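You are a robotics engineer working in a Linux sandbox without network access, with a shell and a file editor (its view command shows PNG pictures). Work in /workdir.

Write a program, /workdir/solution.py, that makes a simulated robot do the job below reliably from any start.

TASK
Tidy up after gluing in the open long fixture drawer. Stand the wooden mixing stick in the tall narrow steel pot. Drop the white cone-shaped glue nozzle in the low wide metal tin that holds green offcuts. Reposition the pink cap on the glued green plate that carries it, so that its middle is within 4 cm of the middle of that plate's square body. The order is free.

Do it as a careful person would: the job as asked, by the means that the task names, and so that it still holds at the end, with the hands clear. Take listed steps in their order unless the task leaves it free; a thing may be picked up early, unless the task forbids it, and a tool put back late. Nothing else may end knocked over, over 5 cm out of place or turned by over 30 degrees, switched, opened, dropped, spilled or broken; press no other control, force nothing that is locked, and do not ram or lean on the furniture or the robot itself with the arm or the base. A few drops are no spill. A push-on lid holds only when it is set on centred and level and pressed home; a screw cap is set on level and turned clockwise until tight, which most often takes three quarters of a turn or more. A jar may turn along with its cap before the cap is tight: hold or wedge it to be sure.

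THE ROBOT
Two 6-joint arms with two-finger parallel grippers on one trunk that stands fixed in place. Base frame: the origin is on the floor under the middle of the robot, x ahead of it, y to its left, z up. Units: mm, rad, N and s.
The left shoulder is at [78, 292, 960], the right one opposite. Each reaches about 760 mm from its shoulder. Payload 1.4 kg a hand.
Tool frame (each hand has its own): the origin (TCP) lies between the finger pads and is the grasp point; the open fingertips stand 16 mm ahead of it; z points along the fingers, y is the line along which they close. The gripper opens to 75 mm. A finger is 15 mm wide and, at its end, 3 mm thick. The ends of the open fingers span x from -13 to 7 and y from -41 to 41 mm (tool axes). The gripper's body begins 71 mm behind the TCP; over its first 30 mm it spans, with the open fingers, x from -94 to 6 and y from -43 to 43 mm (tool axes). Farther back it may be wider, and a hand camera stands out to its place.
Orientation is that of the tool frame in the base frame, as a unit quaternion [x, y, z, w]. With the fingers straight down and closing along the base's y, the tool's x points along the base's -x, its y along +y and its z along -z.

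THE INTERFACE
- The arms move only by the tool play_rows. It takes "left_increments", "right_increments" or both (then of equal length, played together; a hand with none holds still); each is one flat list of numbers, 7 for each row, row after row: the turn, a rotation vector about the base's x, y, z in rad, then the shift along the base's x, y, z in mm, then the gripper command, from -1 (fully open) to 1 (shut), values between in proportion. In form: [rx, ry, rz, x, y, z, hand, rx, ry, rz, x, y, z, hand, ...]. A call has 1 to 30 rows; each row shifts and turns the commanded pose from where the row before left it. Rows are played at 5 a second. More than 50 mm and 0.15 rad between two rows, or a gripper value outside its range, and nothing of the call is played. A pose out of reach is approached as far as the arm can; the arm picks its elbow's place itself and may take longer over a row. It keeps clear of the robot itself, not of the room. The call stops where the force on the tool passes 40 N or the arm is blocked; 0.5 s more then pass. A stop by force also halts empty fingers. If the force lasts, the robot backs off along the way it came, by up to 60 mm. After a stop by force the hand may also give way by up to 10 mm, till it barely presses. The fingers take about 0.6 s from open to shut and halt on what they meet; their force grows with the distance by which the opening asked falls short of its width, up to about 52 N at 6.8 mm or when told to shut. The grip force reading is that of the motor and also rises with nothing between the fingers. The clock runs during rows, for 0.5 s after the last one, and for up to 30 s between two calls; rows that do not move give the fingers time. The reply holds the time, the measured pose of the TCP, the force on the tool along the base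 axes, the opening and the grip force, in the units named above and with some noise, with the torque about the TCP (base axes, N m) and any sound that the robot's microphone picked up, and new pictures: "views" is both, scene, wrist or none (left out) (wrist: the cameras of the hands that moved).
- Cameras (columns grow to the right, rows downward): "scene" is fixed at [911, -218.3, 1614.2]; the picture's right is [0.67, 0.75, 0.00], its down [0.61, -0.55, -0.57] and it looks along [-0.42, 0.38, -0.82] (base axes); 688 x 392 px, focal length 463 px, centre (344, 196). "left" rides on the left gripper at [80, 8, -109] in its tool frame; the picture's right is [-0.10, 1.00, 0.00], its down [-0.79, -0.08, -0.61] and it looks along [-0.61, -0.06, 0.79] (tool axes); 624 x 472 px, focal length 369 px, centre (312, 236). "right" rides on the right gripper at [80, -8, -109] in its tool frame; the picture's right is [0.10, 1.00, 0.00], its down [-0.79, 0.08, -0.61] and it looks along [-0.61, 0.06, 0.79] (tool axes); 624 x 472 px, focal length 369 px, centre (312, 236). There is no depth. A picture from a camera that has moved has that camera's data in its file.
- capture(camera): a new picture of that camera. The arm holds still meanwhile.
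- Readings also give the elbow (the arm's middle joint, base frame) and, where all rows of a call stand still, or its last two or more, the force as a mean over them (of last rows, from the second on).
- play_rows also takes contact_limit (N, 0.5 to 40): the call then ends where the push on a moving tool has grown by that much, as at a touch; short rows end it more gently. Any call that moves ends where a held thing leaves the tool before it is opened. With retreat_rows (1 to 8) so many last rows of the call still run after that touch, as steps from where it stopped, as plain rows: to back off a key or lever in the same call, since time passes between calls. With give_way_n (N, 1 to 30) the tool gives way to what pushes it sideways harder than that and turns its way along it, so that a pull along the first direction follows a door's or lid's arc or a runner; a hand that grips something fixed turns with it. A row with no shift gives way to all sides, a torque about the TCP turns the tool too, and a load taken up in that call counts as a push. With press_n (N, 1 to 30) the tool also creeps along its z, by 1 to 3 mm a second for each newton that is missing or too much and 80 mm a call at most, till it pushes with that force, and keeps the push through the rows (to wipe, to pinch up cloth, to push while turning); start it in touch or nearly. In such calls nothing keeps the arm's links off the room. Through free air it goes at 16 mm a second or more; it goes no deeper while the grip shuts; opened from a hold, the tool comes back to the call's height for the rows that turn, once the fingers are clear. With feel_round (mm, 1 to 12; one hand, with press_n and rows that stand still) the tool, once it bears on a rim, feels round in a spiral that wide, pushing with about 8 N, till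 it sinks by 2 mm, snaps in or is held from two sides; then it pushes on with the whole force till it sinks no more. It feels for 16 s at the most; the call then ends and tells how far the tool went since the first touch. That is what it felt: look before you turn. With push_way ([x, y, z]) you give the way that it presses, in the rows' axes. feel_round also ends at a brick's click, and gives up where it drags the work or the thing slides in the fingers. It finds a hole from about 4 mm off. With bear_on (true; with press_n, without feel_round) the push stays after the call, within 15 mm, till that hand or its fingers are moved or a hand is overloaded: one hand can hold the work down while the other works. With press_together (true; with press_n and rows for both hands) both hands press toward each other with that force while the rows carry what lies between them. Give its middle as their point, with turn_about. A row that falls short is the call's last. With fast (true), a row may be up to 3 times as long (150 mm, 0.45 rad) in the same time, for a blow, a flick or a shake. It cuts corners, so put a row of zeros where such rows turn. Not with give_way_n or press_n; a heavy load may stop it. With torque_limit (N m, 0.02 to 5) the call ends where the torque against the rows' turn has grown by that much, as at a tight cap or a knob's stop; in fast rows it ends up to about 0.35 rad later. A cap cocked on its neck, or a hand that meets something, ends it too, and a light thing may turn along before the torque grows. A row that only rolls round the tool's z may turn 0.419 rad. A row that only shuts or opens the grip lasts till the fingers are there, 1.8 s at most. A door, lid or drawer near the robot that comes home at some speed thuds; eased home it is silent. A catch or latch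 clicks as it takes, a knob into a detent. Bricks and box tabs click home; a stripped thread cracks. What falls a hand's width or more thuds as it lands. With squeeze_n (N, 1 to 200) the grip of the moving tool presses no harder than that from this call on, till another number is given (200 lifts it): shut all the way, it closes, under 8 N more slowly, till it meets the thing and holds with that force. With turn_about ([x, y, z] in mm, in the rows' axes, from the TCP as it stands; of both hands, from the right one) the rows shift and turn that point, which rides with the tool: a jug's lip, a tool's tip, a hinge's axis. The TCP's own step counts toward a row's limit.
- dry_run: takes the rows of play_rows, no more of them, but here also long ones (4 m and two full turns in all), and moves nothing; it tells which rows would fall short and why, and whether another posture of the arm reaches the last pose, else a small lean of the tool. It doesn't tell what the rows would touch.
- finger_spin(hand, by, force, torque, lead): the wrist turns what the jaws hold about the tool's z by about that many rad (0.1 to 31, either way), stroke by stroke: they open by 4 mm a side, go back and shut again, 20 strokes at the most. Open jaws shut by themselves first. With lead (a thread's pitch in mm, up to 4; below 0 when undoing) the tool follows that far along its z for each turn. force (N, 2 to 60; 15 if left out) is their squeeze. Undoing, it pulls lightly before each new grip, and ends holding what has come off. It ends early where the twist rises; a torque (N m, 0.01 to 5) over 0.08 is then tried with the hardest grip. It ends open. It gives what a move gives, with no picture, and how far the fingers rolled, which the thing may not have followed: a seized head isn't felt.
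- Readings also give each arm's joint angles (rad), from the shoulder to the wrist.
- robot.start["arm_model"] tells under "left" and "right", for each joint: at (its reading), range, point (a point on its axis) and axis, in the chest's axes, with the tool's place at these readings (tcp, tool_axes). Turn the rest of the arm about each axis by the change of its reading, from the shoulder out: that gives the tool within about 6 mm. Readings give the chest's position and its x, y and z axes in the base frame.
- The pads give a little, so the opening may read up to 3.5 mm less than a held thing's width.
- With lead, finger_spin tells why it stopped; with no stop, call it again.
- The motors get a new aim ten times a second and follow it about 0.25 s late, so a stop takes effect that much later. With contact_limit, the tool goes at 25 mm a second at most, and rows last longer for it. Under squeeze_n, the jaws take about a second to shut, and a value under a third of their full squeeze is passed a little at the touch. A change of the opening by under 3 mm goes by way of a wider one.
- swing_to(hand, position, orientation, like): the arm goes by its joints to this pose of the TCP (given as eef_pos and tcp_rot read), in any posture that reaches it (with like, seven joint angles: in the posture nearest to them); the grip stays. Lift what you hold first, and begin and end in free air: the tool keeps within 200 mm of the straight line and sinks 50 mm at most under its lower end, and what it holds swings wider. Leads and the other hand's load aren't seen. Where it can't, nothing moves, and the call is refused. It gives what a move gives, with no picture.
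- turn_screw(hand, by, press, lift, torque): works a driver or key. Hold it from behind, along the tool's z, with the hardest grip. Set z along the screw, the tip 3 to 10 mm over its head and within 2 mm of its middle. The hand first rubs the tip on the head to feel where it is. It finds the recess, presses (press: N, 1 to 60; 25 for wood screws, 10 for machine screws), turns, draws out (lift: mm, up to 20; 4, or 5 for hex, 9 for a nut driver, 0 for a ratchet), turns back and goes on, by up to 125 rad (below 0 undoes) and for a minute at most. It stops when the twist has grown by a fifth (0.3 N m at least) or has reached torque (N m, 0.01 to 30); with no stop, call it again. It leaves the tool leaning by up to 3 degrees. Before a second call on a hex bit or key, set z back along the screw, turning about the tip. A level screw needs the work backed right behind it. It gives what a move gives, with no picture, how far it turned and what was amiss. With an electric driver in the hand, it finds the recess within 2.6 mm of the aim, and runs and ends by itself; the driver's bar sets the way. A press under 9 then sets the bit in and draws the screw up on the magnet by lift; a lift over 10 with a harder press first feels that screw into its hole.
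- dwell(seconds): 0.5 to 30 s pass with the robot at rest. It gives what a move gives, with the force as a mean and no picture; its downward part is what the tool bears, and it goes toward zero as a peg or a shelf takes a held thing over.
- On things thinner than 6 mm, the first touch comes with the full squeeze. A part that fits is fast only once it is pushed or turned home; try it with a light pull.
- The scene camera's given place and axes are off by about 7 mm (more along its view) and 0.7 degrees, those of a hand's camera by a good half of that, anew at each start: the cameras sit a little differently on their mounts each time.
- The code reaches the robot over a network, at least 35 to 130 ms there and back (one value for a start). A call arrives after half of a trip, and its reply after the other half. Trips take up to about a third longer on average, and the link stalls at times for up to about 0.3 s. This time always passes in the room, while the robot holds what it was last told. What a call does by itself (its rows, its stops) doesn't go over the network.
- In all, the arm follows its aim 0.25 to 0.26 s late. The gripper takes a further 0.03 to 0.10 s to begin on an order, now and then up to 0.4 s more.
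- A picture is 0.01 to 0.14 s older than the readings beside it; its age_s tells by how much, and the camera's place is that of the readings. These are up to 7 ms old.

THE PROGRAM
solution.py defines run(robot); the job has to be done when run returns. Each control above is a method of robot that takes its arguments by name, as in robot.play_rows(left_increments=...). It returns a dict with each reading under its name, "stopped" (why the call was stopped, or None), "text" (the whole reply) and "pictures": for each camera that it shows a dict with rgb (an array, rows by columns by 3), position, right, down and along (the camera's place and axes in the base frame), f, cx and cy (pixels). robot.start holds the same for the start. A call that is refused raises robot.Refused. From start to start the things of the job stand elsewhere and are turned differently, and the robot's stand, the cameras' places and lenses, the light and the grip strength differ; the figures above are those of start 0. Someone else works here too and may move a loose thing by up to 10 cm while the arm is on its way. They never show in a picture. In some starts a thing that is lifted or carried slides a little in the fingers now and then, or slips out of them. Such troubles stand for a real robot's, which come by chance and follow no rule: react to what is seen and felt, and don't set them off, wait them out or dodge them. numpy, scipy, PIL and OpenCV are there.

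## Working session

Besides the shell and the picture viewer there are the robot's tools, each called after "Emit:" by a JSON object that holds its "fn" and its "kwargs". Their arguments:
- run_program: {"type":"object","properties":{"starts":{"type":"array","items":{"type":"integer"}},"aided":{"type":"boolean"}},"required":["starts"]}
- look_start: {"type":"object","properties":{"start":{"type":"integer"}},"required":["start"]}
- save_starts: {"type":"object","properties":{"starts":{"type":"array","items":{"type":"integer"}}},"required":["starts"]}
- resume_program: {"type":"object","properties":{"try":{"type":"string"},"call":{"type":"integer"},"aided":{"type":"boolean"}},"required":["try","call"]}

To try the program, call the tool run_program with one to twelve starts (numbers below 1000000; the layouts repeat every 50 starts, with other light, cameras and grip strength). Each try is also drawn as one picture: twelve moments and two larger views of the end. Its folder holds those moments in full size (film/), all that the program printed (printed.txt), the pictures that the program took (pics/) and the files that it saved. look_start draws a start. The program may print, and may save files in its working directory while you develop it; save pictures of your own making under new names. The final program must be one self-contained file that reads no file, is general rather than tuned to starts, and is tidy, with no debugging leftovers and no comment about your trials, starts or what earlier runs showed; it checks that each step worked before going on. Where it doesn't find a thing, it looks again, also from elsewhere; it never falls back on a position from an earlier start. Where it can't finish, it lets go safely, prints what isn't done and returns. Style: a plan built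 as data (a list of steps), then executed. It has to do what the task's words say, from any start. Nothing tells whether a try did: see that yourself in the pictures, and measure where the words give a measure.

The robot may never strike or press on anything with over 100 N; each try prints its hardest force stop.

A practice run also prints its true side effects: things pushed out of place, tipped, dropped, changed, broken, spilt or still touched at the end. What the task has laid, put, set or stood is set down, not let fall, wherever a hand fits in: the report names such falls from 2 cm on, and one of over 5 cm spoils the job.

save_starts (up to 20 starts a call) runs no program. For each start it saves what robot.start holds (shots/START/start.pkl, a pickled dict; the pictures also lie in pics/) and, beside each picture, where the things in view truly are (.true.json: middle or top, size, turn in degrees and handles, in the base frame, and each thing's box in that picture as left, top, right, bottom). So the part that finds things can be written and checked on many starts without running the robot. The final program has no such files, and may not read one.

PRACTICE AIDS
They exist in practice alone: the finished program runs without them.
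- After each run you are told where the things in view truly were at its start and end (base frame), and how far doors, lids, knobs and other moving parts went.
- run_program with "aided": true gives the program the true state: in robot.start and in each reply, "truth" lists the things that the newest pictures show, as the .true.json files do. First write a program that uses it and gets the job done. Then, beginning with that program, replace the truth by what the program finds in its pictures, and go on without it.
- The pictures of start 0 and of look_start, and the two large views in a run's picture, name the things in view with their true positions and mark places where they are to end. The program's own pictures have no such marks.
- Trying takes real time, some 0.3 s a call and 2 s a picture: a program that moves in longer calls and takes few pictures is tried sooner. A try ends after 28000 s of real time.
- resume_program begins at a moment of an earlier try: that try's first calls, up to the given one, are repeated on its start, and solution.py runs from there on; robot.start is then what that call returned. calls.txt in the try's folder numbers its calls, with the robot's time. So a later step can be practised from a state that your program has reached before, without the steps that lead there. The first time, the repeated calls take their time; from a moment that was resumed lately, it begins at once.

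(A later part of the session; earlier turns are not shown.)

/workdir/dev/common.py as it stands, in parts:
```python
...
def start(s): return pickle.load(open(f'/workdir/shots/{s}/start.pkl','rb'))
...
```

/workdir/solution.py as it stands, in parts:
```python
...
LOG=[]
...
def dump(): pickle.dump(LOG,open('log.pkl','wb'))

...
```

View /workdir/dev/a.png

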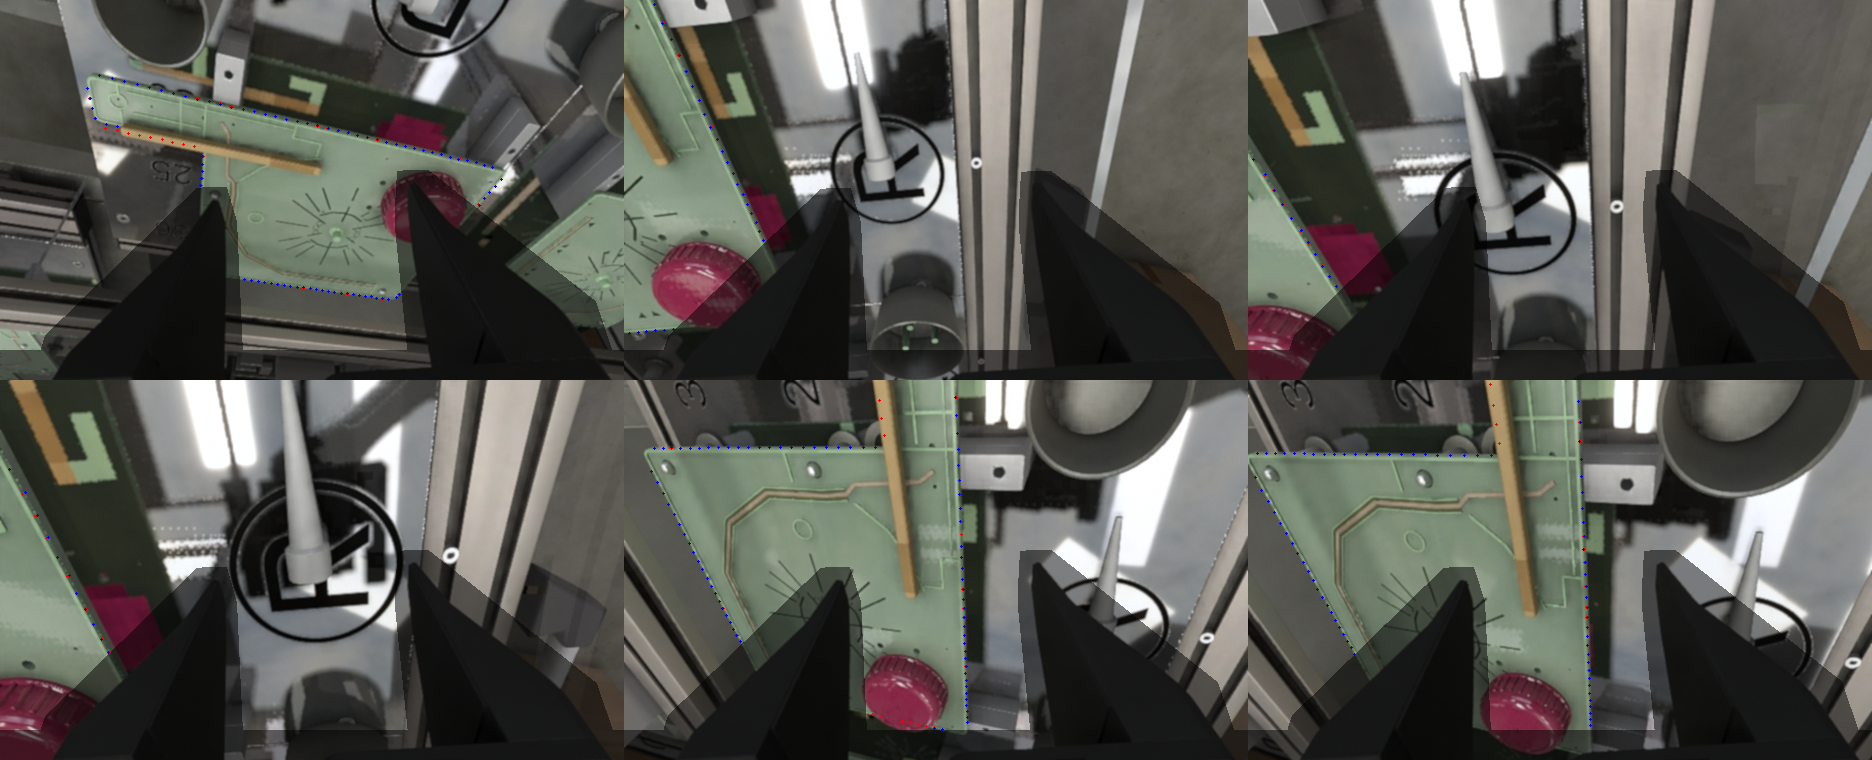

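```bash
cd /workdir; cat > dev/core0.py <<'E'
import numpy as np, pickle, cv2
from scipy.spatial.transform import Rotation as Rot
np.set_printoptions(precision=2,suppress=True,linewidth=200)
UP=np.array([0,0,1.])
def unit(v):
    v=np.asarray(v,float); return v/np.linalg.norm(v,axis=-1,keepdims=True)
def dot(a,b): return (a*b).sum(-1)
class Kin:
    def __init__(s,start):
        m=start['arm_model']['left']; P=np.array(m['point'])+start['chest position']; A=np.array(m['axis']); at=m['at']
        s.range=np.array(m['range'])[[0,1,3,4,5,6]]
        s.base=np.array([P[0,0],P[0,1],P[1,2]]); s.r0=np.linalg.norm(P[1]-s.base)
        s.l1=np.linalg.norm(P[3]-P[1]); s.l2=np.linalg.norm(P[4]-P[3])
        d=P[4]-P[3]; s.bend=at[1]+at[3]-np.arctan2(np.hypot(*d[:2]),d[2])
        s.l3=abs((P[5]-P[4])@np.cross(A[4],A[5]))
        w=P[5]+A[5]*((P[4]-P[5])@A[5]); s.off=np.array(m['tool_axes'])@(np.array(m['tcp'])+start['chest position']-w)
    def chain(s,q):
        q=np.moveaxis(np.asarray(q,float),-1,0)[...,None]
        rad=np.cos(q[0])*[1,0,0]-np.sin(q[0])*[0,1,0]; tan=np.cross(UP,rad)
        way=lambda a:np.sin(a)*rad+np.cos(a)*UP
        sh=s.base+s.r0*rad; el=sh+s.l1*way(q[1]); w4=el+s.l2*way(q[1]+q[2]-s.bend)
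        pit=q[1]+q[2]+q[3]; dn=way(pit); ax=way(pit-np.pi/2); w5=w4+s.l3*dn
        z=np.sin(q[4])*dn-np.cos(q[4])*tan; x=-np.cos(q[5])*ax+np.sin(q[5])*np.cross(z,ax)
        R=np.stack([x,np.cross(z,x),z],-1)
        return dict(p=w5+R@s.off,R=R,sh=sh,el=el,w4=w4,w5=w5,ax=ax,tan=tan,rad=rad)
    def fk(s,q):
        c=s.chain(q); return c['p'],c['R']
    def ik(s,p,R):
        w=p-R@s.off-s.base; az=np.arctan2(w[...,1],w[...,0]); c,n=np.cos(az),np.sin(az)
        rad=np.stack([c,n,0*c],-1); tan=np.stack([-n,c,0*c],-1); z=R[...,2]
        ph=np.arctan2(dot(z,rad),-z[...,2]); q5=np.pi/2+np.arcsin(np.clip(dot(z,tan),-1,1))
        r=np.hypot(w[...,0],w[...,1])-s.r0-s.l3*np.sin(ph); h=w[...,2]+s.l3*np.cos(ph)
        D=np.hypot(r,h); e=np.arccos(np.clip((D*D-s.l1**2-s.l2**2)/(2*s.l1*s.l2),-1,1))
        q1=np.arctan2(r,h)-np.arctan2(s.l2*np.sin(e),s.l1+s.l2*np.cos(e)); q3=e+s.bend
        ax=rad*np.cos(ph)[...,None]+UP*np.sin(ph)[...,None]
        q6=np.arctan2(-dot(R[...,1],ax),-dot(R[...,0],ax))
        return np.stack([-az,q1,q3,np.pi-ph-q1-q3,q5,q6],-1),s.l1+s.l2-D
E
cat > dev/x4.py <<'E'
RW=Rot.from_euler('z',-45,degrees=True).as_matrix()
BOX=np.array([((-329,-238,700),(-323,537,866)),((-323,-230,700),(160,530,760)),((-323,-230,700),(160,530,840)),
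((63,-760,866),(93,600,896)),((63,-175,896),(93,-145,1600)),((93,-40,870),(110,50,940))],float)
S=[(0,s*40,12,5) for s in(-1,1)]+[(x,s*52,z,14) for s in(-1,1) for x in(-5,-45,-82) for z in(-50,-80)]+[(-44,0,z,31) for z in(-110,-140,-170)]+[(x,5,-121,7) for x in(0,30,60)]+[(87,8,-118,18)]
S=np.array(S,float)
def sdf(P):
    c=BOX.mean(1);h=(BOX[:,1]-BOX[:,0])/2
    d=np.abs(P[...,None,:]-c)-h; return (np.linalg.norm(np.maximum(d,0),axis=-1)+np.minimum(d.max(-1),0)).min(-1)
def run(robot):
    K=Kin(robot.start);rng=np.random.default_rng(int(robot.start['pictures']['left']['f']*10))
    T={t['name']:t for t in robot.start['truth']}
    c=np.array(T['pink cap']['centre'][:2]);d=np.round(RW[:2,:2].T@(c-[653,96.7])/50)*50
    o=np.r_[np.array([646,4.7])+RW[:2,:2]@d,0]
    r=robot.start
    if r['right_eef_pos'][1]>-200:
        d=(np.array([230,-330,1026])-r['right_eef_pos'])/8; r=robot.play_rows(right_increments=[0,0,0,*d,-1]*8)
    rp=np.array(r['right_eef_pos'])+[20,0,120]
    def clear(q):
        c=K.chain(q);P=c['p'][:,None]+np.einsum('nij,kj->nki',c['R'],S[:,:3])
        P=np.concatenate([P,np.stack([c['w4'],c['w5']+c['ax']*65,(c['w4']+c['el'])/2],1)],1);rad=np.r_[S[:,3],45,42,45]
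        D=np.minimum(sdf((P-o)@RW),np.linalg.norm(P-rp,axis=-1)-190)
        D=np.minimum(D,P[...,0]-190)
        return (D-rad).min(1)
    Q=rng.uniform([0,0,.6,-.8,.3,-1.8],[1.1,1.3,2.2,1.4,2.85,1.8],(60000,6))
    p,R=K.fk(Q);cp=p+R@[80,8,-109];look=R@unit([-.45,-.06,.89])
    hit=(cp+look*((803-cp[:,2])/look[:,2])[:,None]-o)@RW
    ok=(look[:,2]<-.4)&(np.hypot(hit[:,0]+30,hit[:,1]+10)<60)&(cp[:,2]<1080)&(cp[:,2]>900)
    Q=Q[ok];Q=Q[clear(Q)>20];print(len(Q))
    q=np.array(r['left_joint angles'])[[0,1,3,4,5,6]];cp,cR=K.fk(q);LOG=[];done=[q]
    for i in range(16):
        cand=Q[rng.choice(len(Q),30)];nov=np.linalg.norm(cand[:,None]-np.array(done),axis=-1).min(1)
        for g in cand[np.argsort(-nov)]:
            if clear(np.linspace(q,g,20)[1:]).min()>12: break
        else: continue
        n=2
        while True:
            P,Rs=K.fk(np.linspace(q,g,n+1));P[0],Rs[0]=cp,cR;dp=np.diff(P,axis=0);dr=Rot.from_matrix(Rs[1:]@Rs[:-1].transpose(0,2,1)).as_rotvec()
            if np.linalg.norm(dp,axis=1).max()<35 and np.linalg.norm(dr,axis=1).max()<.13: break
            n+=1
        rows=np.c_[dr,dp,-np.ones(n)];rows=np.r_[rows,[[0]*6+[-1]]]
        for k in range(0,len(rows),30):
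            r=robot.play_rows(left_increments=rows[k:k+30].ravel().tolist(),**({'views':'wrist'} if k+30>=len(rows) else {}))
            ex=[l for l in r['text'].split('\n') if not l.startswith(('t:','left_','right_','chest','left joints'))]
            if ex or r['stopped']: break
        qm=np.array(r['left_joint angles'])[[0,1,3,4,5,6]]
        print(i,n,g,np.degrees(qm-g),ex)
        if ex or r['stopped']: q=qm
        else: q=g
        cp,cR=K.fk(q);done.append(g)
        if r['pictures']: LOG.append(dict(r,tag=str(i),o=o,goal=g))
    pickle.dump([dict(robot.start,tag='s',o=o)]+LOG,open('log.pkl','wb'))
E
cat dev/core0.py dev/x4.py > solution.py
```

```text
(no output)
```

Emit:
{"fn": "run_program", "kwargs": {"starts": [0,1,2,3,6,20], "aided": true}}

```text
start 0: the program ran to its end; ended at 2 s after 1 calls; force stops 0; side effects: none; picture: runs/007_start0/film.png
truly, at the start (base frame, mm): mixing stick middle [517.0, -15.0, 808.0], turned -45.0 degrees; stick pot middle [418.0, 25.0, 797.0], turned 156.0 degrees; glue nozzle middle [480.0, 125.0, 767.0], turned -45.0 degrees; scrap tin middle [623.0, 279.0, 785.0], turned -121.0 degrees; pink cap middle [653.0, 97.0, 815.0], turned -45.0 degrees; glued right-hand green plate middle [619.0, -23.0, 805.0], turned -45.0 degrees; sprue offcut middle [614.0, 264.0, 779.0], turned -121.0 degrees; sprue offcut middle [614.0, 295.0, 779.0], turned -121.0 degrees
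truly, at the end (base frame, mm): mixing stick middle [517.0, -15.0, 808.0], turned -45.0 degrees; stick pot middle [418.0, 25.0, 797.0], turned 156.0 degrees; glue nozzle middle [480.0, 125.0, 767.0], turned -45.0 degrees; scrap tin middle [623.0, 279.0, 785.0], turned -121.0 degrees; pink cap middle [653.0, 97.0, 815.0], turned -45.0 degrees; glued right-hand green plate middle [619.0, -23.0, 805.0], turned -45.0 degrees; sprue offcut middle [614.0, 264.0, 779.0], turned -121.0 degrees; sprue offcut middle [614.0, 295.0, 779.0], turned -121.0 degrees; short fixture drawer middle [520.0, -533.0, 750.0], slid to 0.0 (shut 0.0, open 420.0)
truly, parts that move: short fixture drawer slides from 0 (shut) to 420 (open) mm: 0 at the start, 0 to 0 on the way, 0 at the end
68

start 1: the program ran to its end; ended at 57 s after 16 calls; force stops 0; side effects: none; picture: runs/007_start1/film.png
truly, at the start (base frame, mm): mixing stick middle [588.0, -15.0, 808.0], turned -45.0 degrees; stick pot middle [489.0, 0.0, 797.0], turned -139.0 degrees; glue nozzle middle [551.0, 125.0, 767.0], turned -45.0 degrees; scrap tin middle [734.0, 338.0, 785.0], turned -35.0 degrees; pink cap middle [724.0, 97.0, 815.0], turned -45.0 degrees; glued right-hand green plate middle [689.0, -23.0, 805.0], turned -45.0 degrees; short fixture drawer middle [591.0, -533.0, 750.0], slid to 0.0 (shut 0.0, open 420.0)
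truly, at the end (base frame, mm): mixing stick middle [588.0, -15.0, 808.0], turned -45.0 degrees; stick pot middle [489.0, 0.0, 797.0], turned -139.0 degrees; glue nozzle middle [551.0, 125.0, 767.0], turned -45.0 degrees; scrap tin middle [734.0, 338.0, 785.0], turned -35.0 degrees; pink cap middle [724.0, 97.0, 815.0], turned -45.0 degrees; glued right-hand green plate middle [689.0, -23.0, 805.0], turned -45.0 degrees; long fixture drawer middle [733.0, 209.0, 752.0], slid to 420.0 (shut 0.0, open 420.0); sprue offcut middle [735.0, 356.0, 779.0], turned -35.0 degrees; short fixture drawer middle [591.0, -533.0, 750.0], slid to 0.0 (shut 0.0, open 420.0)
truly, parts that move: short fixture drawer slides from 0 (shut) to 420 (open) mm: 0 at the start, 0 to 0 on the way, 0 at the end; long fixture drawer slides from 0 (shut) to 420 (open) mm: 420 at the start, 420 to 420 on the way, 420 at the end
55
0 19 [ 0.48  0.91  0.92  0.74  1.51 -1.79] [-0.12 -0.39 -0.04  1.06  0.32  0.35] []
1 26 [0.44 0.46 1.73 0.13 1.63 1.51] [ 0.22  0.76 -0.49  0.55 -0.02 -0.06] []
2 19 [ 0.76  0.67  1.43  0.57  2.35 -0.42] [-0.15 -0.93  0.62 -0.38 -0.81  0.2 ] []
3 8 [ 0.15  0.4   1.86  0.03  1.31 -1.36] [-0.16  0.76 -0.41  0.24  0.1   0.49] []
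4 18 [0.43 0.91 0.68 1.15 1.52 0.87] [-0.19 -0.72  0.73 -0.44 -0.17 -0.24] []
5 10 [ 0.24  0.86  0.72  1.2   1.38 -0.53] [ 0.16  0.92 -0.46  0.01  0.49  0.29] []
6 11 [0.1  0.65 1.39 0.52 1.06 0.69] [ 0.23  0.9  -0.53  0.37  0.64 -0.13] []
7 7 [0.08 1.   0.76 0.92 0.74 1.33] [ 0.24 -0.44 -0.48  0.4   0.55 -0.41] []
8 18 [0.77 0.74 0.94 1.17 2.2  0.14] [-0.17  0.68 -0.17 -0.13 -0.42  0.19] []
9 6 [ 0.37  0.64  1.42  0.42  1.39 -0.32] [ 0.11  1.38 -1.    0.62  0.31  0.48] []
10 8 [ 0.54  0.4   1.45  0.72  1.8  -1.05] [-0.21  0.96 -0.42 -0.06 -0.47  0.19] []
11 4 [ 0.74  1.06  0.72  0.93  2.24 -0.9 ] [-0.   -0.22 -1.09  0.4  -0.66 -0.38] []
12 3 [ 0.64  0.71  1.45  0.16  2.12 -1.16] [ 0.09  0.98 -0.43  0.3   0.18  0.55] []
13 24 [0.5  0.77 1.14 0.61 1.61 1.74] [ 0.24 -0.51  0.11 -0.04  0.34 -0.26] []
14 22 [ 0.33  0.9   0.89  0.87  1.25 -1.16] [ 0.17 -0.3  -0.48  0.41  0.25  0.13] []
15 13 [0.45 0.58 1.37 0.66 1.75 0.51] [-0.25  1.28 -1.01  0.56 -0.6  -0.32] []

start 2: the program ran to its end; ended at 0 s after 0 calls; force stops 0; side effects: none; picture: runs/007_start2/film.png
truly, at the start (base frame, mm): mixing stick middle [482.0, 20.0, 808.0], turned -45.0 degrees; stick pot middle [391.0, 74.0, 797.0], turned -58.0 degrees; glue nozzle middle [445.0, 160.0, 767.0], turned -45.0 degrees; scrap tin middle [586.0, 286.0, 785.0], turned -120.0 degrees; pink cap middle [618.0, 132.0, 815.0], turned -45.0 degrees; glued right-hand green plate middle [583.0, 13.0, 805.0], turned -45.0 degrees; short fixture drawer middle [485.0, -498.0, 750.0], slid to 0.0 (shut 0.0, open 420.0); glued left-hand green plate middle [594.0, -571.0, 805.0], turned -45.0 degrees; sprue offcut middle [577.0, 271.0, 779.0], turned -120.0 degrees; sprue offcut middle [577.0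, 302.0, 779.0], turned -120.0 degrees; sprue offcut middle [604.0, 286.0, 779.0], turned -120.0 degrees; long fixture drawer middle [627.0, 244.0, 752.0], slid to 420.0 (shut 0.0, open 420.0)
truly, at the end (base frame, mm): mixing stick middle [482.0, 20.0, 808.0], turned -45.0 degrees; stick pot middle [391.0, 74.0, 797.0], turned -58.0 degrees; glue nozzle middle [445.0, 160.0, 767.0], turned -45.0 degrees; scrap tin middle [586.0, 286.0, 785.0], turned -120.0 degrees; pink cap middle [618.0, 132.0, 815.0], turned -45.0 degrees; glued right-hand green plate middle [583.0, 13.0, 805.0], turned -45.0 degrees; short fixture drawer middle [485.0, -498.0, 750.0], slid to 0.0 (shut 0.0, open 420.0); glued left-hand green plate middle [594.0, -571.0, 805.0], turned -45.0 degrees; sprue offcut middle [577.0, 271.0, 779.0], turned -120.0 degrees; sprue offcut middle [577.0, 302.0, 779.0], turned -120.0 degrees; sprue offcut middle [604.0, 286.0, 779.0], turned -120.0 degrees; long fixture drawer middle [627.0, 244.0, 752.0], slid to 420.0 (shut 0.0, open 420.0)
truly, parts that move: short fixture drawer slides from 0 (shut) to 420 (open) mm: 0 at the start, 0 to 0 on the way, 0 at the end; long fixture drawer slides from 0 (shut) to 420 (open) mm: 420 at the start, 420 to 420 on the way, 420 at the end
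75

start 3: the program ran to its end; ended at 0 s after 0 calls; force stops 0; side effects: none; picture: runs/007_start3/film.png
truly, at the start (base frame, mm): mixing stick middle [552.0, -50.0, 808.0], turned -45.0 degrees; stick pot middle [414.0, 21.0, 797.0], turned -16.0 degrees; glue nozzle middle [516.0, 89.0, 767.0], turned -45.0 degrees; scrap tin middle [668.0, 269.0, 785.0], turned -35.0 degrees; pink cap middle [688.0, 61.0, 815.0], turned -45.0 degrees; glued right-hand green plate middle [654.0, -58.0, 805.0], turned -45.0 degrees; short fixture drawer middle [556.0, -568.0, 750.0], slid to 0.0 (shut 0.0, open 420.0)
truly, at the end (base frame, mm): mixing stick middle [552.0, -50.0, 808.0], turned -45.0 degrees; stick pot middle [414.0, 21.0, 797.0], turned -16.0 degrees; glue nozzle middle [516.0, 89.0, 767.0], turned -45.0 degrees; scrap tin middle [668.0, 269.0, 785.0], turned -35.0 degrees; pink cap middle [688.0, 61.0, 815.0], turned -45.0 degrees; glued right-hand green plate middle [654.0, -58.0, 805.0], turned -45.0 degrees; short fixture drawer middle [556.0, -568.0, 750.0], slid to 0.0 (shut 0.0, open 420.0)
truly, parts that move: short fixture drawer slides from 0 (shut) to 420 (open) mm: 0 at the start, 0 to 0 on the way, 0 at the end
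58

start 6: the program ran to its end; ended at 0 s after 0 calls; force stops 0; side effects: none; picture: runs/007_start6/film.png
truly, at the start (base frame, mm): mixing stick middle [517.0, 56.0, 808.0], turned -45.0 degrees; stick pot middle [375.0, 78.0, 797.0], turned -117.0 degrees; glue nozzle middle [480.0, 196.0, 767.0], turned -45.0 degrees; scrap tin middle [632.0, 358.0, 785.0], turned 37.0 degrees; pink cap middle [653.0, 167.0, 815.0], turned -45.0 degrees; glued right-hand green plate middle [619.0, 48.0, 805.0], turned -45.0 degrees; short fixture drawer middle [520.0, -462.0, 750.0], slid to 0.0 (shut 0.0, open 420.0); glued left-hand green plate middle [629.0, -535.0, 805.0], turned -45.0 degrees; sprue offcut middle [616.0, 365.0, 779.0], turned 37.0 degrees; sprue offcut middle [635.0, 340.0, 779.0], turned 37.0 degrees; sprue offcut middle [646.0, 369.0, 779.0], turned 37.0 degrees
truly, at the end (base frame, mm): mixing stick middle [517.0, 56.0, 808.0], turned -45.0 degrees; stick pot middle [375.0, 78.0, 797.0], turned -117.0 degrees; glue nozzle middle [480.0, 196.0, 767.0], turned -45.0 degrees; scrap tin middle [632.0, 358.0, 785.0], turned 37.0 degrees; pink cap middle [653.0, 167.0, 815.0], turned -45.0 degrees; glued right-hand green plate middle [619.0, 48.0, 805.0], turned -45.0 degrees; short fixture drawer middle [520.0, -462.0, 750.0], slid to 0.0 (shut 0.0, open 420.0); glued left-hand green plate middle [629.0, -535.0, 805.0], turned -45.0 degrees; sprue offcut middle [616.0, 365.0, 779.0], turned 37.0 degrees; sprue offcut middle [635.0, 340.0, 779.0], turned 37.0 degrees; sprue offcut middle [646.0, 369.0, 779.0], turned 37.0 degrees
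truly, parts that move: short fixture drawer slides from 0 (shut) to 420 (open) mm: 0 at the start, 0 to 0 on the way, 0 at the end
72

start 20: the program ran to its end; ended at 0 s after 0 calls; force stops 0; side effects: none; picture: runs/007_start20/film.png
truly, at the start (base frame, mm): mixing stick middle [517.0, -15.0, 808.0], turned -45.0 degrees; stick pot middle [378.0, 2.0, 797.0], turned 45.0 degrees; glue nozzle middle [480.0, 125.0, 767.0], turned -45.0 degrees; scrap tin middle [576.0, 212.0, 785.0], turned -94.0 degrees; pink cap middle [653.0, 97.0, 815.0], turned -45.0 degrees; glued right-hand green plate middle [619.0, -23.0, 805.0], turned -45.0 degrees; short fixture drawer middle [520.0, -533.0, 750.0], slid to 0.0 (shut 0.0, open 420.0); sprue offcut middle [560.0, 222.0, 779.0], turned -94.0 degrees; sprue offcut middle [574.0, 194.0, 779.0], turned -94.0 degrees; sprue offcut middle [592.0, 220.0, 779.0], turned -94.0 degrees; glued left-hand green plate middle [629.0, -606.0, 805.0], turned -45.0 degrees
truly, at the end (base frame, mm): mixing stick middle [517.0, -15.0, 808.0], turned -45.0 degrees; stick pot middle [378.0, 2.0, 797.0], turned 45.0 degrees; glue nozzle middle [480.0, 125.0, 767.0], turned -45.0 degrees; scrap tin middle [576.0, 212.0, 785.0], turned -94.0 degrees; pink cap middle [653.0, 97.0, 815.0], turned -45.0 degrees; glued right-hand green plate middle [619.0, -23.0, 805.0], turned -45.0 degrees; short fixture drawer middle [520.0, -533.0, 750.0], slid to 0.0 (shut 0.0, open 420.0); sprue offcut middle [560.0, 222.0, 779.0], turned -94.0 degrees; sprue offcut middle [574.0, 194.0, 779.0], turned -94.0 degrees; sprue offcut middle [592.0, 220.0, 779.0], turned -94.0 degrees; glued left-hand green plate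 middle [629.0, -606.0, 805.0], turned -45.0 degrees
truly, parts that move: short fixture drawer slides from 0 (shut) to 420 (open) mm: 0 at the start, 0 to 0 on the way, 0 at the end
65
```

```bash
cd /workdir; sed -i 's/P\[...,0\]-190)/P[...,0]-110)/; s/^        print(i,n,g.*/        if ex: print(i,g,ex)/; s/(60000,6)/(300000,6)/; s/range(16)/range(18)/; s/-30,hit\[:,1\]+10)<60/-30,hit[:,1]+10)<80/' dev/x4.py; cat dev/core0.py dev/x4.py > solution.py
```

```text
(no output)
```

Emit:
{"fn": "run_program", "kwargs": {"starts": [0,2,3,20], "aided": true}}

```text
start 0: the program ran to its end; ended at 77 s after 19 calls; force stops 0; side effects: none; picture: runs/008_start0/film.png
truly, at the start (base frame, mm): mixing stick middle [517.0, -15.0, 808.0], turned -45.0 degrees; stick pot middle [418.0, 25.0, 797.0], turned 156.0 degrees; glue nozzle middle [480.0, 125.0, 767.0], turned -45.0 degrees; scrap tin middle [623.0, 279.0, 785.0], turned -121.0 degrees; pink cap middle [653.0, 97.0, 815.0], turned -45.0 degrees; glued right-hand green plate middle [619.0, -23.0, 805.0], turned -45.0 degrees; sprue offcut middle [614.0, 264.0, 779.0], turned -121.0 degrees; sprue offcut middle [614.0, 295.0, 779.0], turned -121.0 degrees
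truly, at the end (base frame, mm): mixing stick middle [517.0, -15.0, 808.0], turned -45.0 degrees; stick pot middle [418.0, 25.0, 797.0], turned 156.0 degrees; glue nozzle middle [480.0, 125.0, 767.0], turned -45.0 degrees; scrap tin middle [623.0, 279.0, 785.0], turned -121.0 degrees; pink cap middle [653.0, 97.0, 815.0], turned -45.0 degrees; glued right-hand green plate middle [619.0, -23.0, 805.0], turned -45.0 degrees; sprue offcut middle [614.0, 264.0, 779.0], turned -121.0 degrees; long fixture drawer middle [662.0, 209.0, 752.0], slid to 420.0 (shut 0.0, open 420.0); sprue offcut middle [641.0, 279.0, 779.0], turned -121.0 degrees; sprue offcut middle [614.0, 295.0, 779.0], turned -121.0 degrees; short fixture drawer middle [520.0, -533.0, 750.0], slid to 0.0 (shut 0.0, open 420.0)
truly, parts that move: short fixture drawer slides from 0 (shut) to 420 (open) mm: 0 at the start, 0 to 0 on the way, 0 at the end; long fixture drawer slides from 0 (shut) to 420 (open) mm: 420 at the start, 420 to 420 on the way, 420 at the end
477

start 2: the program ran to its end; ended at 66 s after 18 calls; force stops 0; side effects: none; picture: runs/008_start2/film.png
truly, at the start (base frame, mm): mixing stick middle [482.0, 20.0, 808.0], turned -45.0 degrees; stick pot middle [391.0, 74.0, 797.0], turned -58.0 degrees; glue nozzle middle [445.0, 160.0, 767.0], turned -45.0 degrees; scrap tin middle [586.0, 286.0, 785.0], turned -120.0 degrees; pink cap middle [618.0, 132.0, 815.0], turned -45.0 degrees; glued right-hand green plate middle [583.0, 13.0, 805.0], turned -45.0 degrees; short fixture drawer middle [485.0, -498.0, 750.0], slid to 0.0 (shut 0.0, open 420.0); glued left-hand green plate middle [594.0, -571.0, 805.0], turned -45.0 degrees; sprue offcut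 middle [577.0, 271.0, 779.0], turned -120.0 degrees; sprue offcut middle [577.0, 302.0, 779.0], turned -120.0 degrees; sprue offcut middle [604.0, 286.0, 779.0], turned -120.0 degrees; long fixture drawer middle [627.0, 244.0, 752.0], slid to 420.0 (shut 0.0, open 420.0)
truly, at the end (base frame, mm): mixing stick middle [482.0, 20.0, 808.0], turned -45.0 degrees; stick pot middle [391.0, 74.0, 797.0], turned -58.0 degrees; glue nozzle middle [445.0, 160.0, 767.0], turned -45.0 degrees; scrap tin middle [586.0, 286.0, 785.0], turned -120.0 degrees; pink cap middle [618.0, 132.0, 815.0], turned -45.0 degrees; glued right-hand green plate middle [583.0, 13.0, 805.0], turned -45.0 degrees; short fixture drawer middle [485.0, -498.0, 750.0], slid to 0.0 (shut 0.0, open 420.0); sprue offcut middle [577.0, 271.0, 779.0], turned -120.0 degrees; sprue offcut middle [604.0, 286.0, 779.0], turned -120.0 degrees; sprue offcut middle [577.0, 302.0, 779.0], turned -120.0 degrees; long fixture drawer middle [627.0, 244.0, 752.0], slid to 420.0 (shut 0.0, open 420.0); glued left-hand green plate middle [594.0, -571.0, 805.0], turned -45.0 degrees; glued left-hand green plate middle [878.0, 307.0, 805.0], turned -45.0 degrees
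truly, parts that move: short fixture drawer slides from 0 (shut) to 420 (open) mm: 0 at the start, 0 to 0 on the way, 0 at the end; long fixture drawer slides from 0 (shut) to 420 (open) mm: 420 at the start, 420 to 420 on the way, 420 at the end
515

start 3: the program ran to its end; ended at 63 s after 18 calls; force stops 0; side effects: none; picture: runs/008_start3/film.png
truly, at the start (base frame, mm): mixing stick middle [552.0, -50.0, 808.0], turned -45.0 degrees; stick pot middle [414.0, 21.0, 797.0], turned -16.0 degrees; glue nozzle middle [516.0, 89.0, 767.0], turned -45.0 degrees; scrap tin middle [668.0, 269.0, 785.0], turned -35.0 degrees; pink cap middle [688.0, 61.0, 815.0], turned -45.0 degrees; glued right-hand green plate middle [654.0, -58.0, 805.0], turned -45.0 degrees; short fixture drawer middle [556.0, -568.0, 750.0], slid to 0.0 (shut 0.0, open 420.0)
truly, at the end (base frame, mm): mixing stick middle [552.0, -50.0, 808.0], turned -45.0 degrees; stick pot middle [414.0, 21.0, 797.0], turned -16.0 degrees; glue nozzle middle [516.0, 89.0, 767.0], turned -45.0 degrees; scrap tin middle [668.0, 269.0, 785.0], turned -35.0 degrees; pink cap middle [688.0, 61.0, 815.0], turned -45.0 degrees; glued right-hand green plate middle [654.0, -58.0, 805.0], turned -45.0 degrees; short fixture drawer middle [556.0, -568.0, 750.0], slid to 0.0 (shut 0.0, open 420.0)
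truly, parts that move: short fixture drawer slides from 0 (shut) to 420 (open) mm: 0 at the start, 0 to 0 on the way, 0 at the end; long fixture drawer slides from 0 (shut) to 420 (open) mm: 420 at the start, 420 to 420 on the way, 420 at the end
373

start 20: the program ran to its end; ended at 64 s after 18 calls; force stops 0; side effects: none; picture: runs/008_start20/film.png
truly, at the start (base frame, mm): mixing stick middle [517.0, -15.0, 808.0], turned -45.0 degrees; stick pot middle [378.0, 2.0, 797.0], turned 45.0 degrees; glue nozzle middle [480.0, 125.0, 767.0], turned -45.0 degrees; scrap tin middle [576.0, 212.0, 785.0], turned -94.0 degrees; pink cap middle [653.0, 97.0, 815.0], turned -45.0 degrees; glued right-hand green plate middle [619.0, -23.0, 805.0], turned -45.0 degrees; short fixture drawer middle [520.0, -533.0, 750.0], slid to 0.0 (shut 0.0, open 420.0); sprue offcut middle [560.0, 222.0, 779.0], turned -94.0 degrees; sprue offcut middle [574.0, 194.0, 779.0], turned -94.0 degrees; sprue offcut middle [592.0, 220.0, 779.0], turned -94.0 degrees; glued left-hand green plate middle [629.0, -606.0, 805.0], turned -45.0 degrees
truly, at the end (base frame, mm): mixing stick middle [517.0, -15.0, 808.0], turned -45.0 degrees; stick pot middle [378.0, 2.0, 797.0], turned 45.0 degrees; glue nozzle middle [480.0, 125.0, 767.0], turned -45.0 degrees; scrap tin middle [576.0, 212.0, 785.0], turned -94.0 degrees; pink cap middle [653.0, 97.0, 815.0], turned -45.0 degrees; glued right-hand green plate middle [619.0, -23.0, 805.0], turned -45.0 degrees; sprue offcut middle [574.0, 194.0, 779.0], turned -94.0 degrees; sprue offcut middle [560.0, 222.0, 779.0], turned -94.0 degrees; sprue offcut middle [592.0, 220.0, 779.0], turned -94.0 degrees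; long fixture drawer middle [662.0, 209.0, 752.0], slid to 420.0 (shut 0.0, open 420.0); short fixture drawer middle [520.0, -533.0, 750.0], slid to 0.0 (shut 0.0, open 420.0); glued left-hand green plate middle [629.0, -606.0, 805.0], turned -45.0 degrees
truly, parts that move: short fixture drawer slides from 0 (shut) to 420 (open) mm: 0 at the start, 0 to 0 on the way, 0 at the end; long fixture drawer slides from 0 (shut) to 420 (open) mm: 420 at the start, 420 to 420 on the way, 420 at the end
438
```

```bash
cd /workdir; ls; ls dev; ls runs; wc -l dev/*.py; cat dev/core0.py
```

```text
dev
pics
runs
shots
solution.py
start0
CC.pkl
a.png
b.png
common.py
core0.py
kin.py
m0.png
m1.png
plan0.py
reg.py
t1.py
t2.py
t3.py
t4.py
t5.py
t6.py
t7.py
t8.py
tab.py
vl.py
x1.py
x2.py
x3.py
x4.py
xarm.py
xlib.py
003_start0
004_start0
005_start0
006_start0
007_start0
007_start1
007_start2
007_start20
007_start3
007_start6
008_start0
008_start2
008_start20
008_start3
   56 dev/common.py
   37 dev/core0.py
   39 dev/kin.py
   71 dev/plan0.py
   71 dev/reg.py
    8 dev/t1.py
   20 dev/t2.py
   25 dev/t3.py
   12 dev/t4.py
   12 dev/t5.py
    5 dev/t6.py
   11 dev/t7.py
   23 dev/t8.py
   16 dev/tab.py
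    8 dev/vl.py
   21 dev/x1.py
   31 dev/x2.py
   32 dev/x3.py
   51 dev/x4.py
   27 dev/xarm.py
   54 dev/xlib.py
  630 total
import numpy as np, pickle, cv2
from scipy.spatial.transform import Rotation as Rot
np.set_printoptions(precision=2,suppress=True,linewidth=200)
UP=np.array([0,0,1.])
def unit(v):
    v=np.asarray(v,float); return v/np.linalg.norm(v,axis=-1,keepdims=True)
def dot(a,b): return (a*b).sum(-1)
class Kin:
    def __init__(s,start):
        m=start['arm_model']['left']; P=np.array(m['point'])+start['chest position']; A=np.array(m['axis']); at=m['at']
        s.range=np.array(m['range'])[[0,1,3,4,5,6]]
        s.base=np.array([P[0,0],P[0,1],P[1,2]]); s.r0=np.linalg.norm(P[1]-s.base)
        s.l1=np.linalg.norm(P[3]-P[1]); s.l2=np.linalg.norm(P[4]-P[3])
        d=P[4]-P[3]; s.bend=at[1]+at[3]-np.arctan2(np.hypot(*d[:2]),d[2])
        s.l3=abs((P[5]-P[4])@np.cross(A[4],A[5]))
        w=P[5]+A[5]*((P[4]-P[5])@A[5]); s.off=np.array(m['tool_axes'])@(np.array(m['tcp'])+start['chest position']-w)
    def chain(s,q):
        q=np.moveaxis(np.asarray(q,float),-1,0)[...,None]
        rad=np.cos(q[0])*[1,0,0]-np.sin(q[0])*[0,1,0]; tan=np.cross(UP,rad)
        way=lambda a:np.sin(a)*rad+np.cos(a)*UP
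        sh=s.base+s.r0*rad; el=sh+s.l1*way(q[1]); w4=el+s.l2*way(q[1]+q[2]-s.bend)
        pit=q[1]+q[2]+q[3]; dn=way(pit); ax=way(pit-np.pi/2); w5=w4+s.l3*dn
        z=np.sin(q[4])*dn-np.cos(q[4])*tan; x=-np.cos(q[5])*ax+np.sin(q[5])*np.cross(z,ax)
        R=np.stack([x,np.cross(z,x),z],-1)
        return dict(p=w5+R@s.off,R=R,sh=sh,el=el,w4=w4,w5=w5,ax=ax,tan=tan,rad=rad)
    def fk(s,q):
        c=s.chain(q); return c['p'],c['R']
    def ik(s,p,R):
        w=p-R@s.off-s.base; az=np.arctan2(w[...,1],w[...,0]); c,n=np.cos(az),np.sin(az)
        rad=np.stack([c,n,0*c],-1); tan=np.stack([-n,c,0*c],-1); z=R[...,2]
        ph=np.arctan2(dot(z,rad),-z[...,2]); q5=np.pi/2+np.arcsin(np.clip(dot(z,tan),-1,1))
        r=np.hypot(w[...,0],w[...,1])-s.r0-s.l3*np.sin(ph); h=w[...,2]+s.l3*np.cos(ph)
        D=np.hypot(r,h); e=np.arccos(np.clip((D*D-s.l1**2-s.l2**2)/(2*s.l1*s.l2),-1,1))
        q1=np.arctan2(r,h)-np.arctan2(s.l2*np.sin(e),s.l1+s.l2*np.cos(e)); q3=e+s.bend
        ax=rad*np.cos(ph)[...,None]+UP*np.sin(ph)[...,None]
        q6=np.arctan2(-dot(R[...,1],ax),-dot(R[...,0],ax))
        return np.stack([-az,q1,q3,np.pi-ph-q1-q3,q5,q6],-1),s.l1+s.l2-D
```

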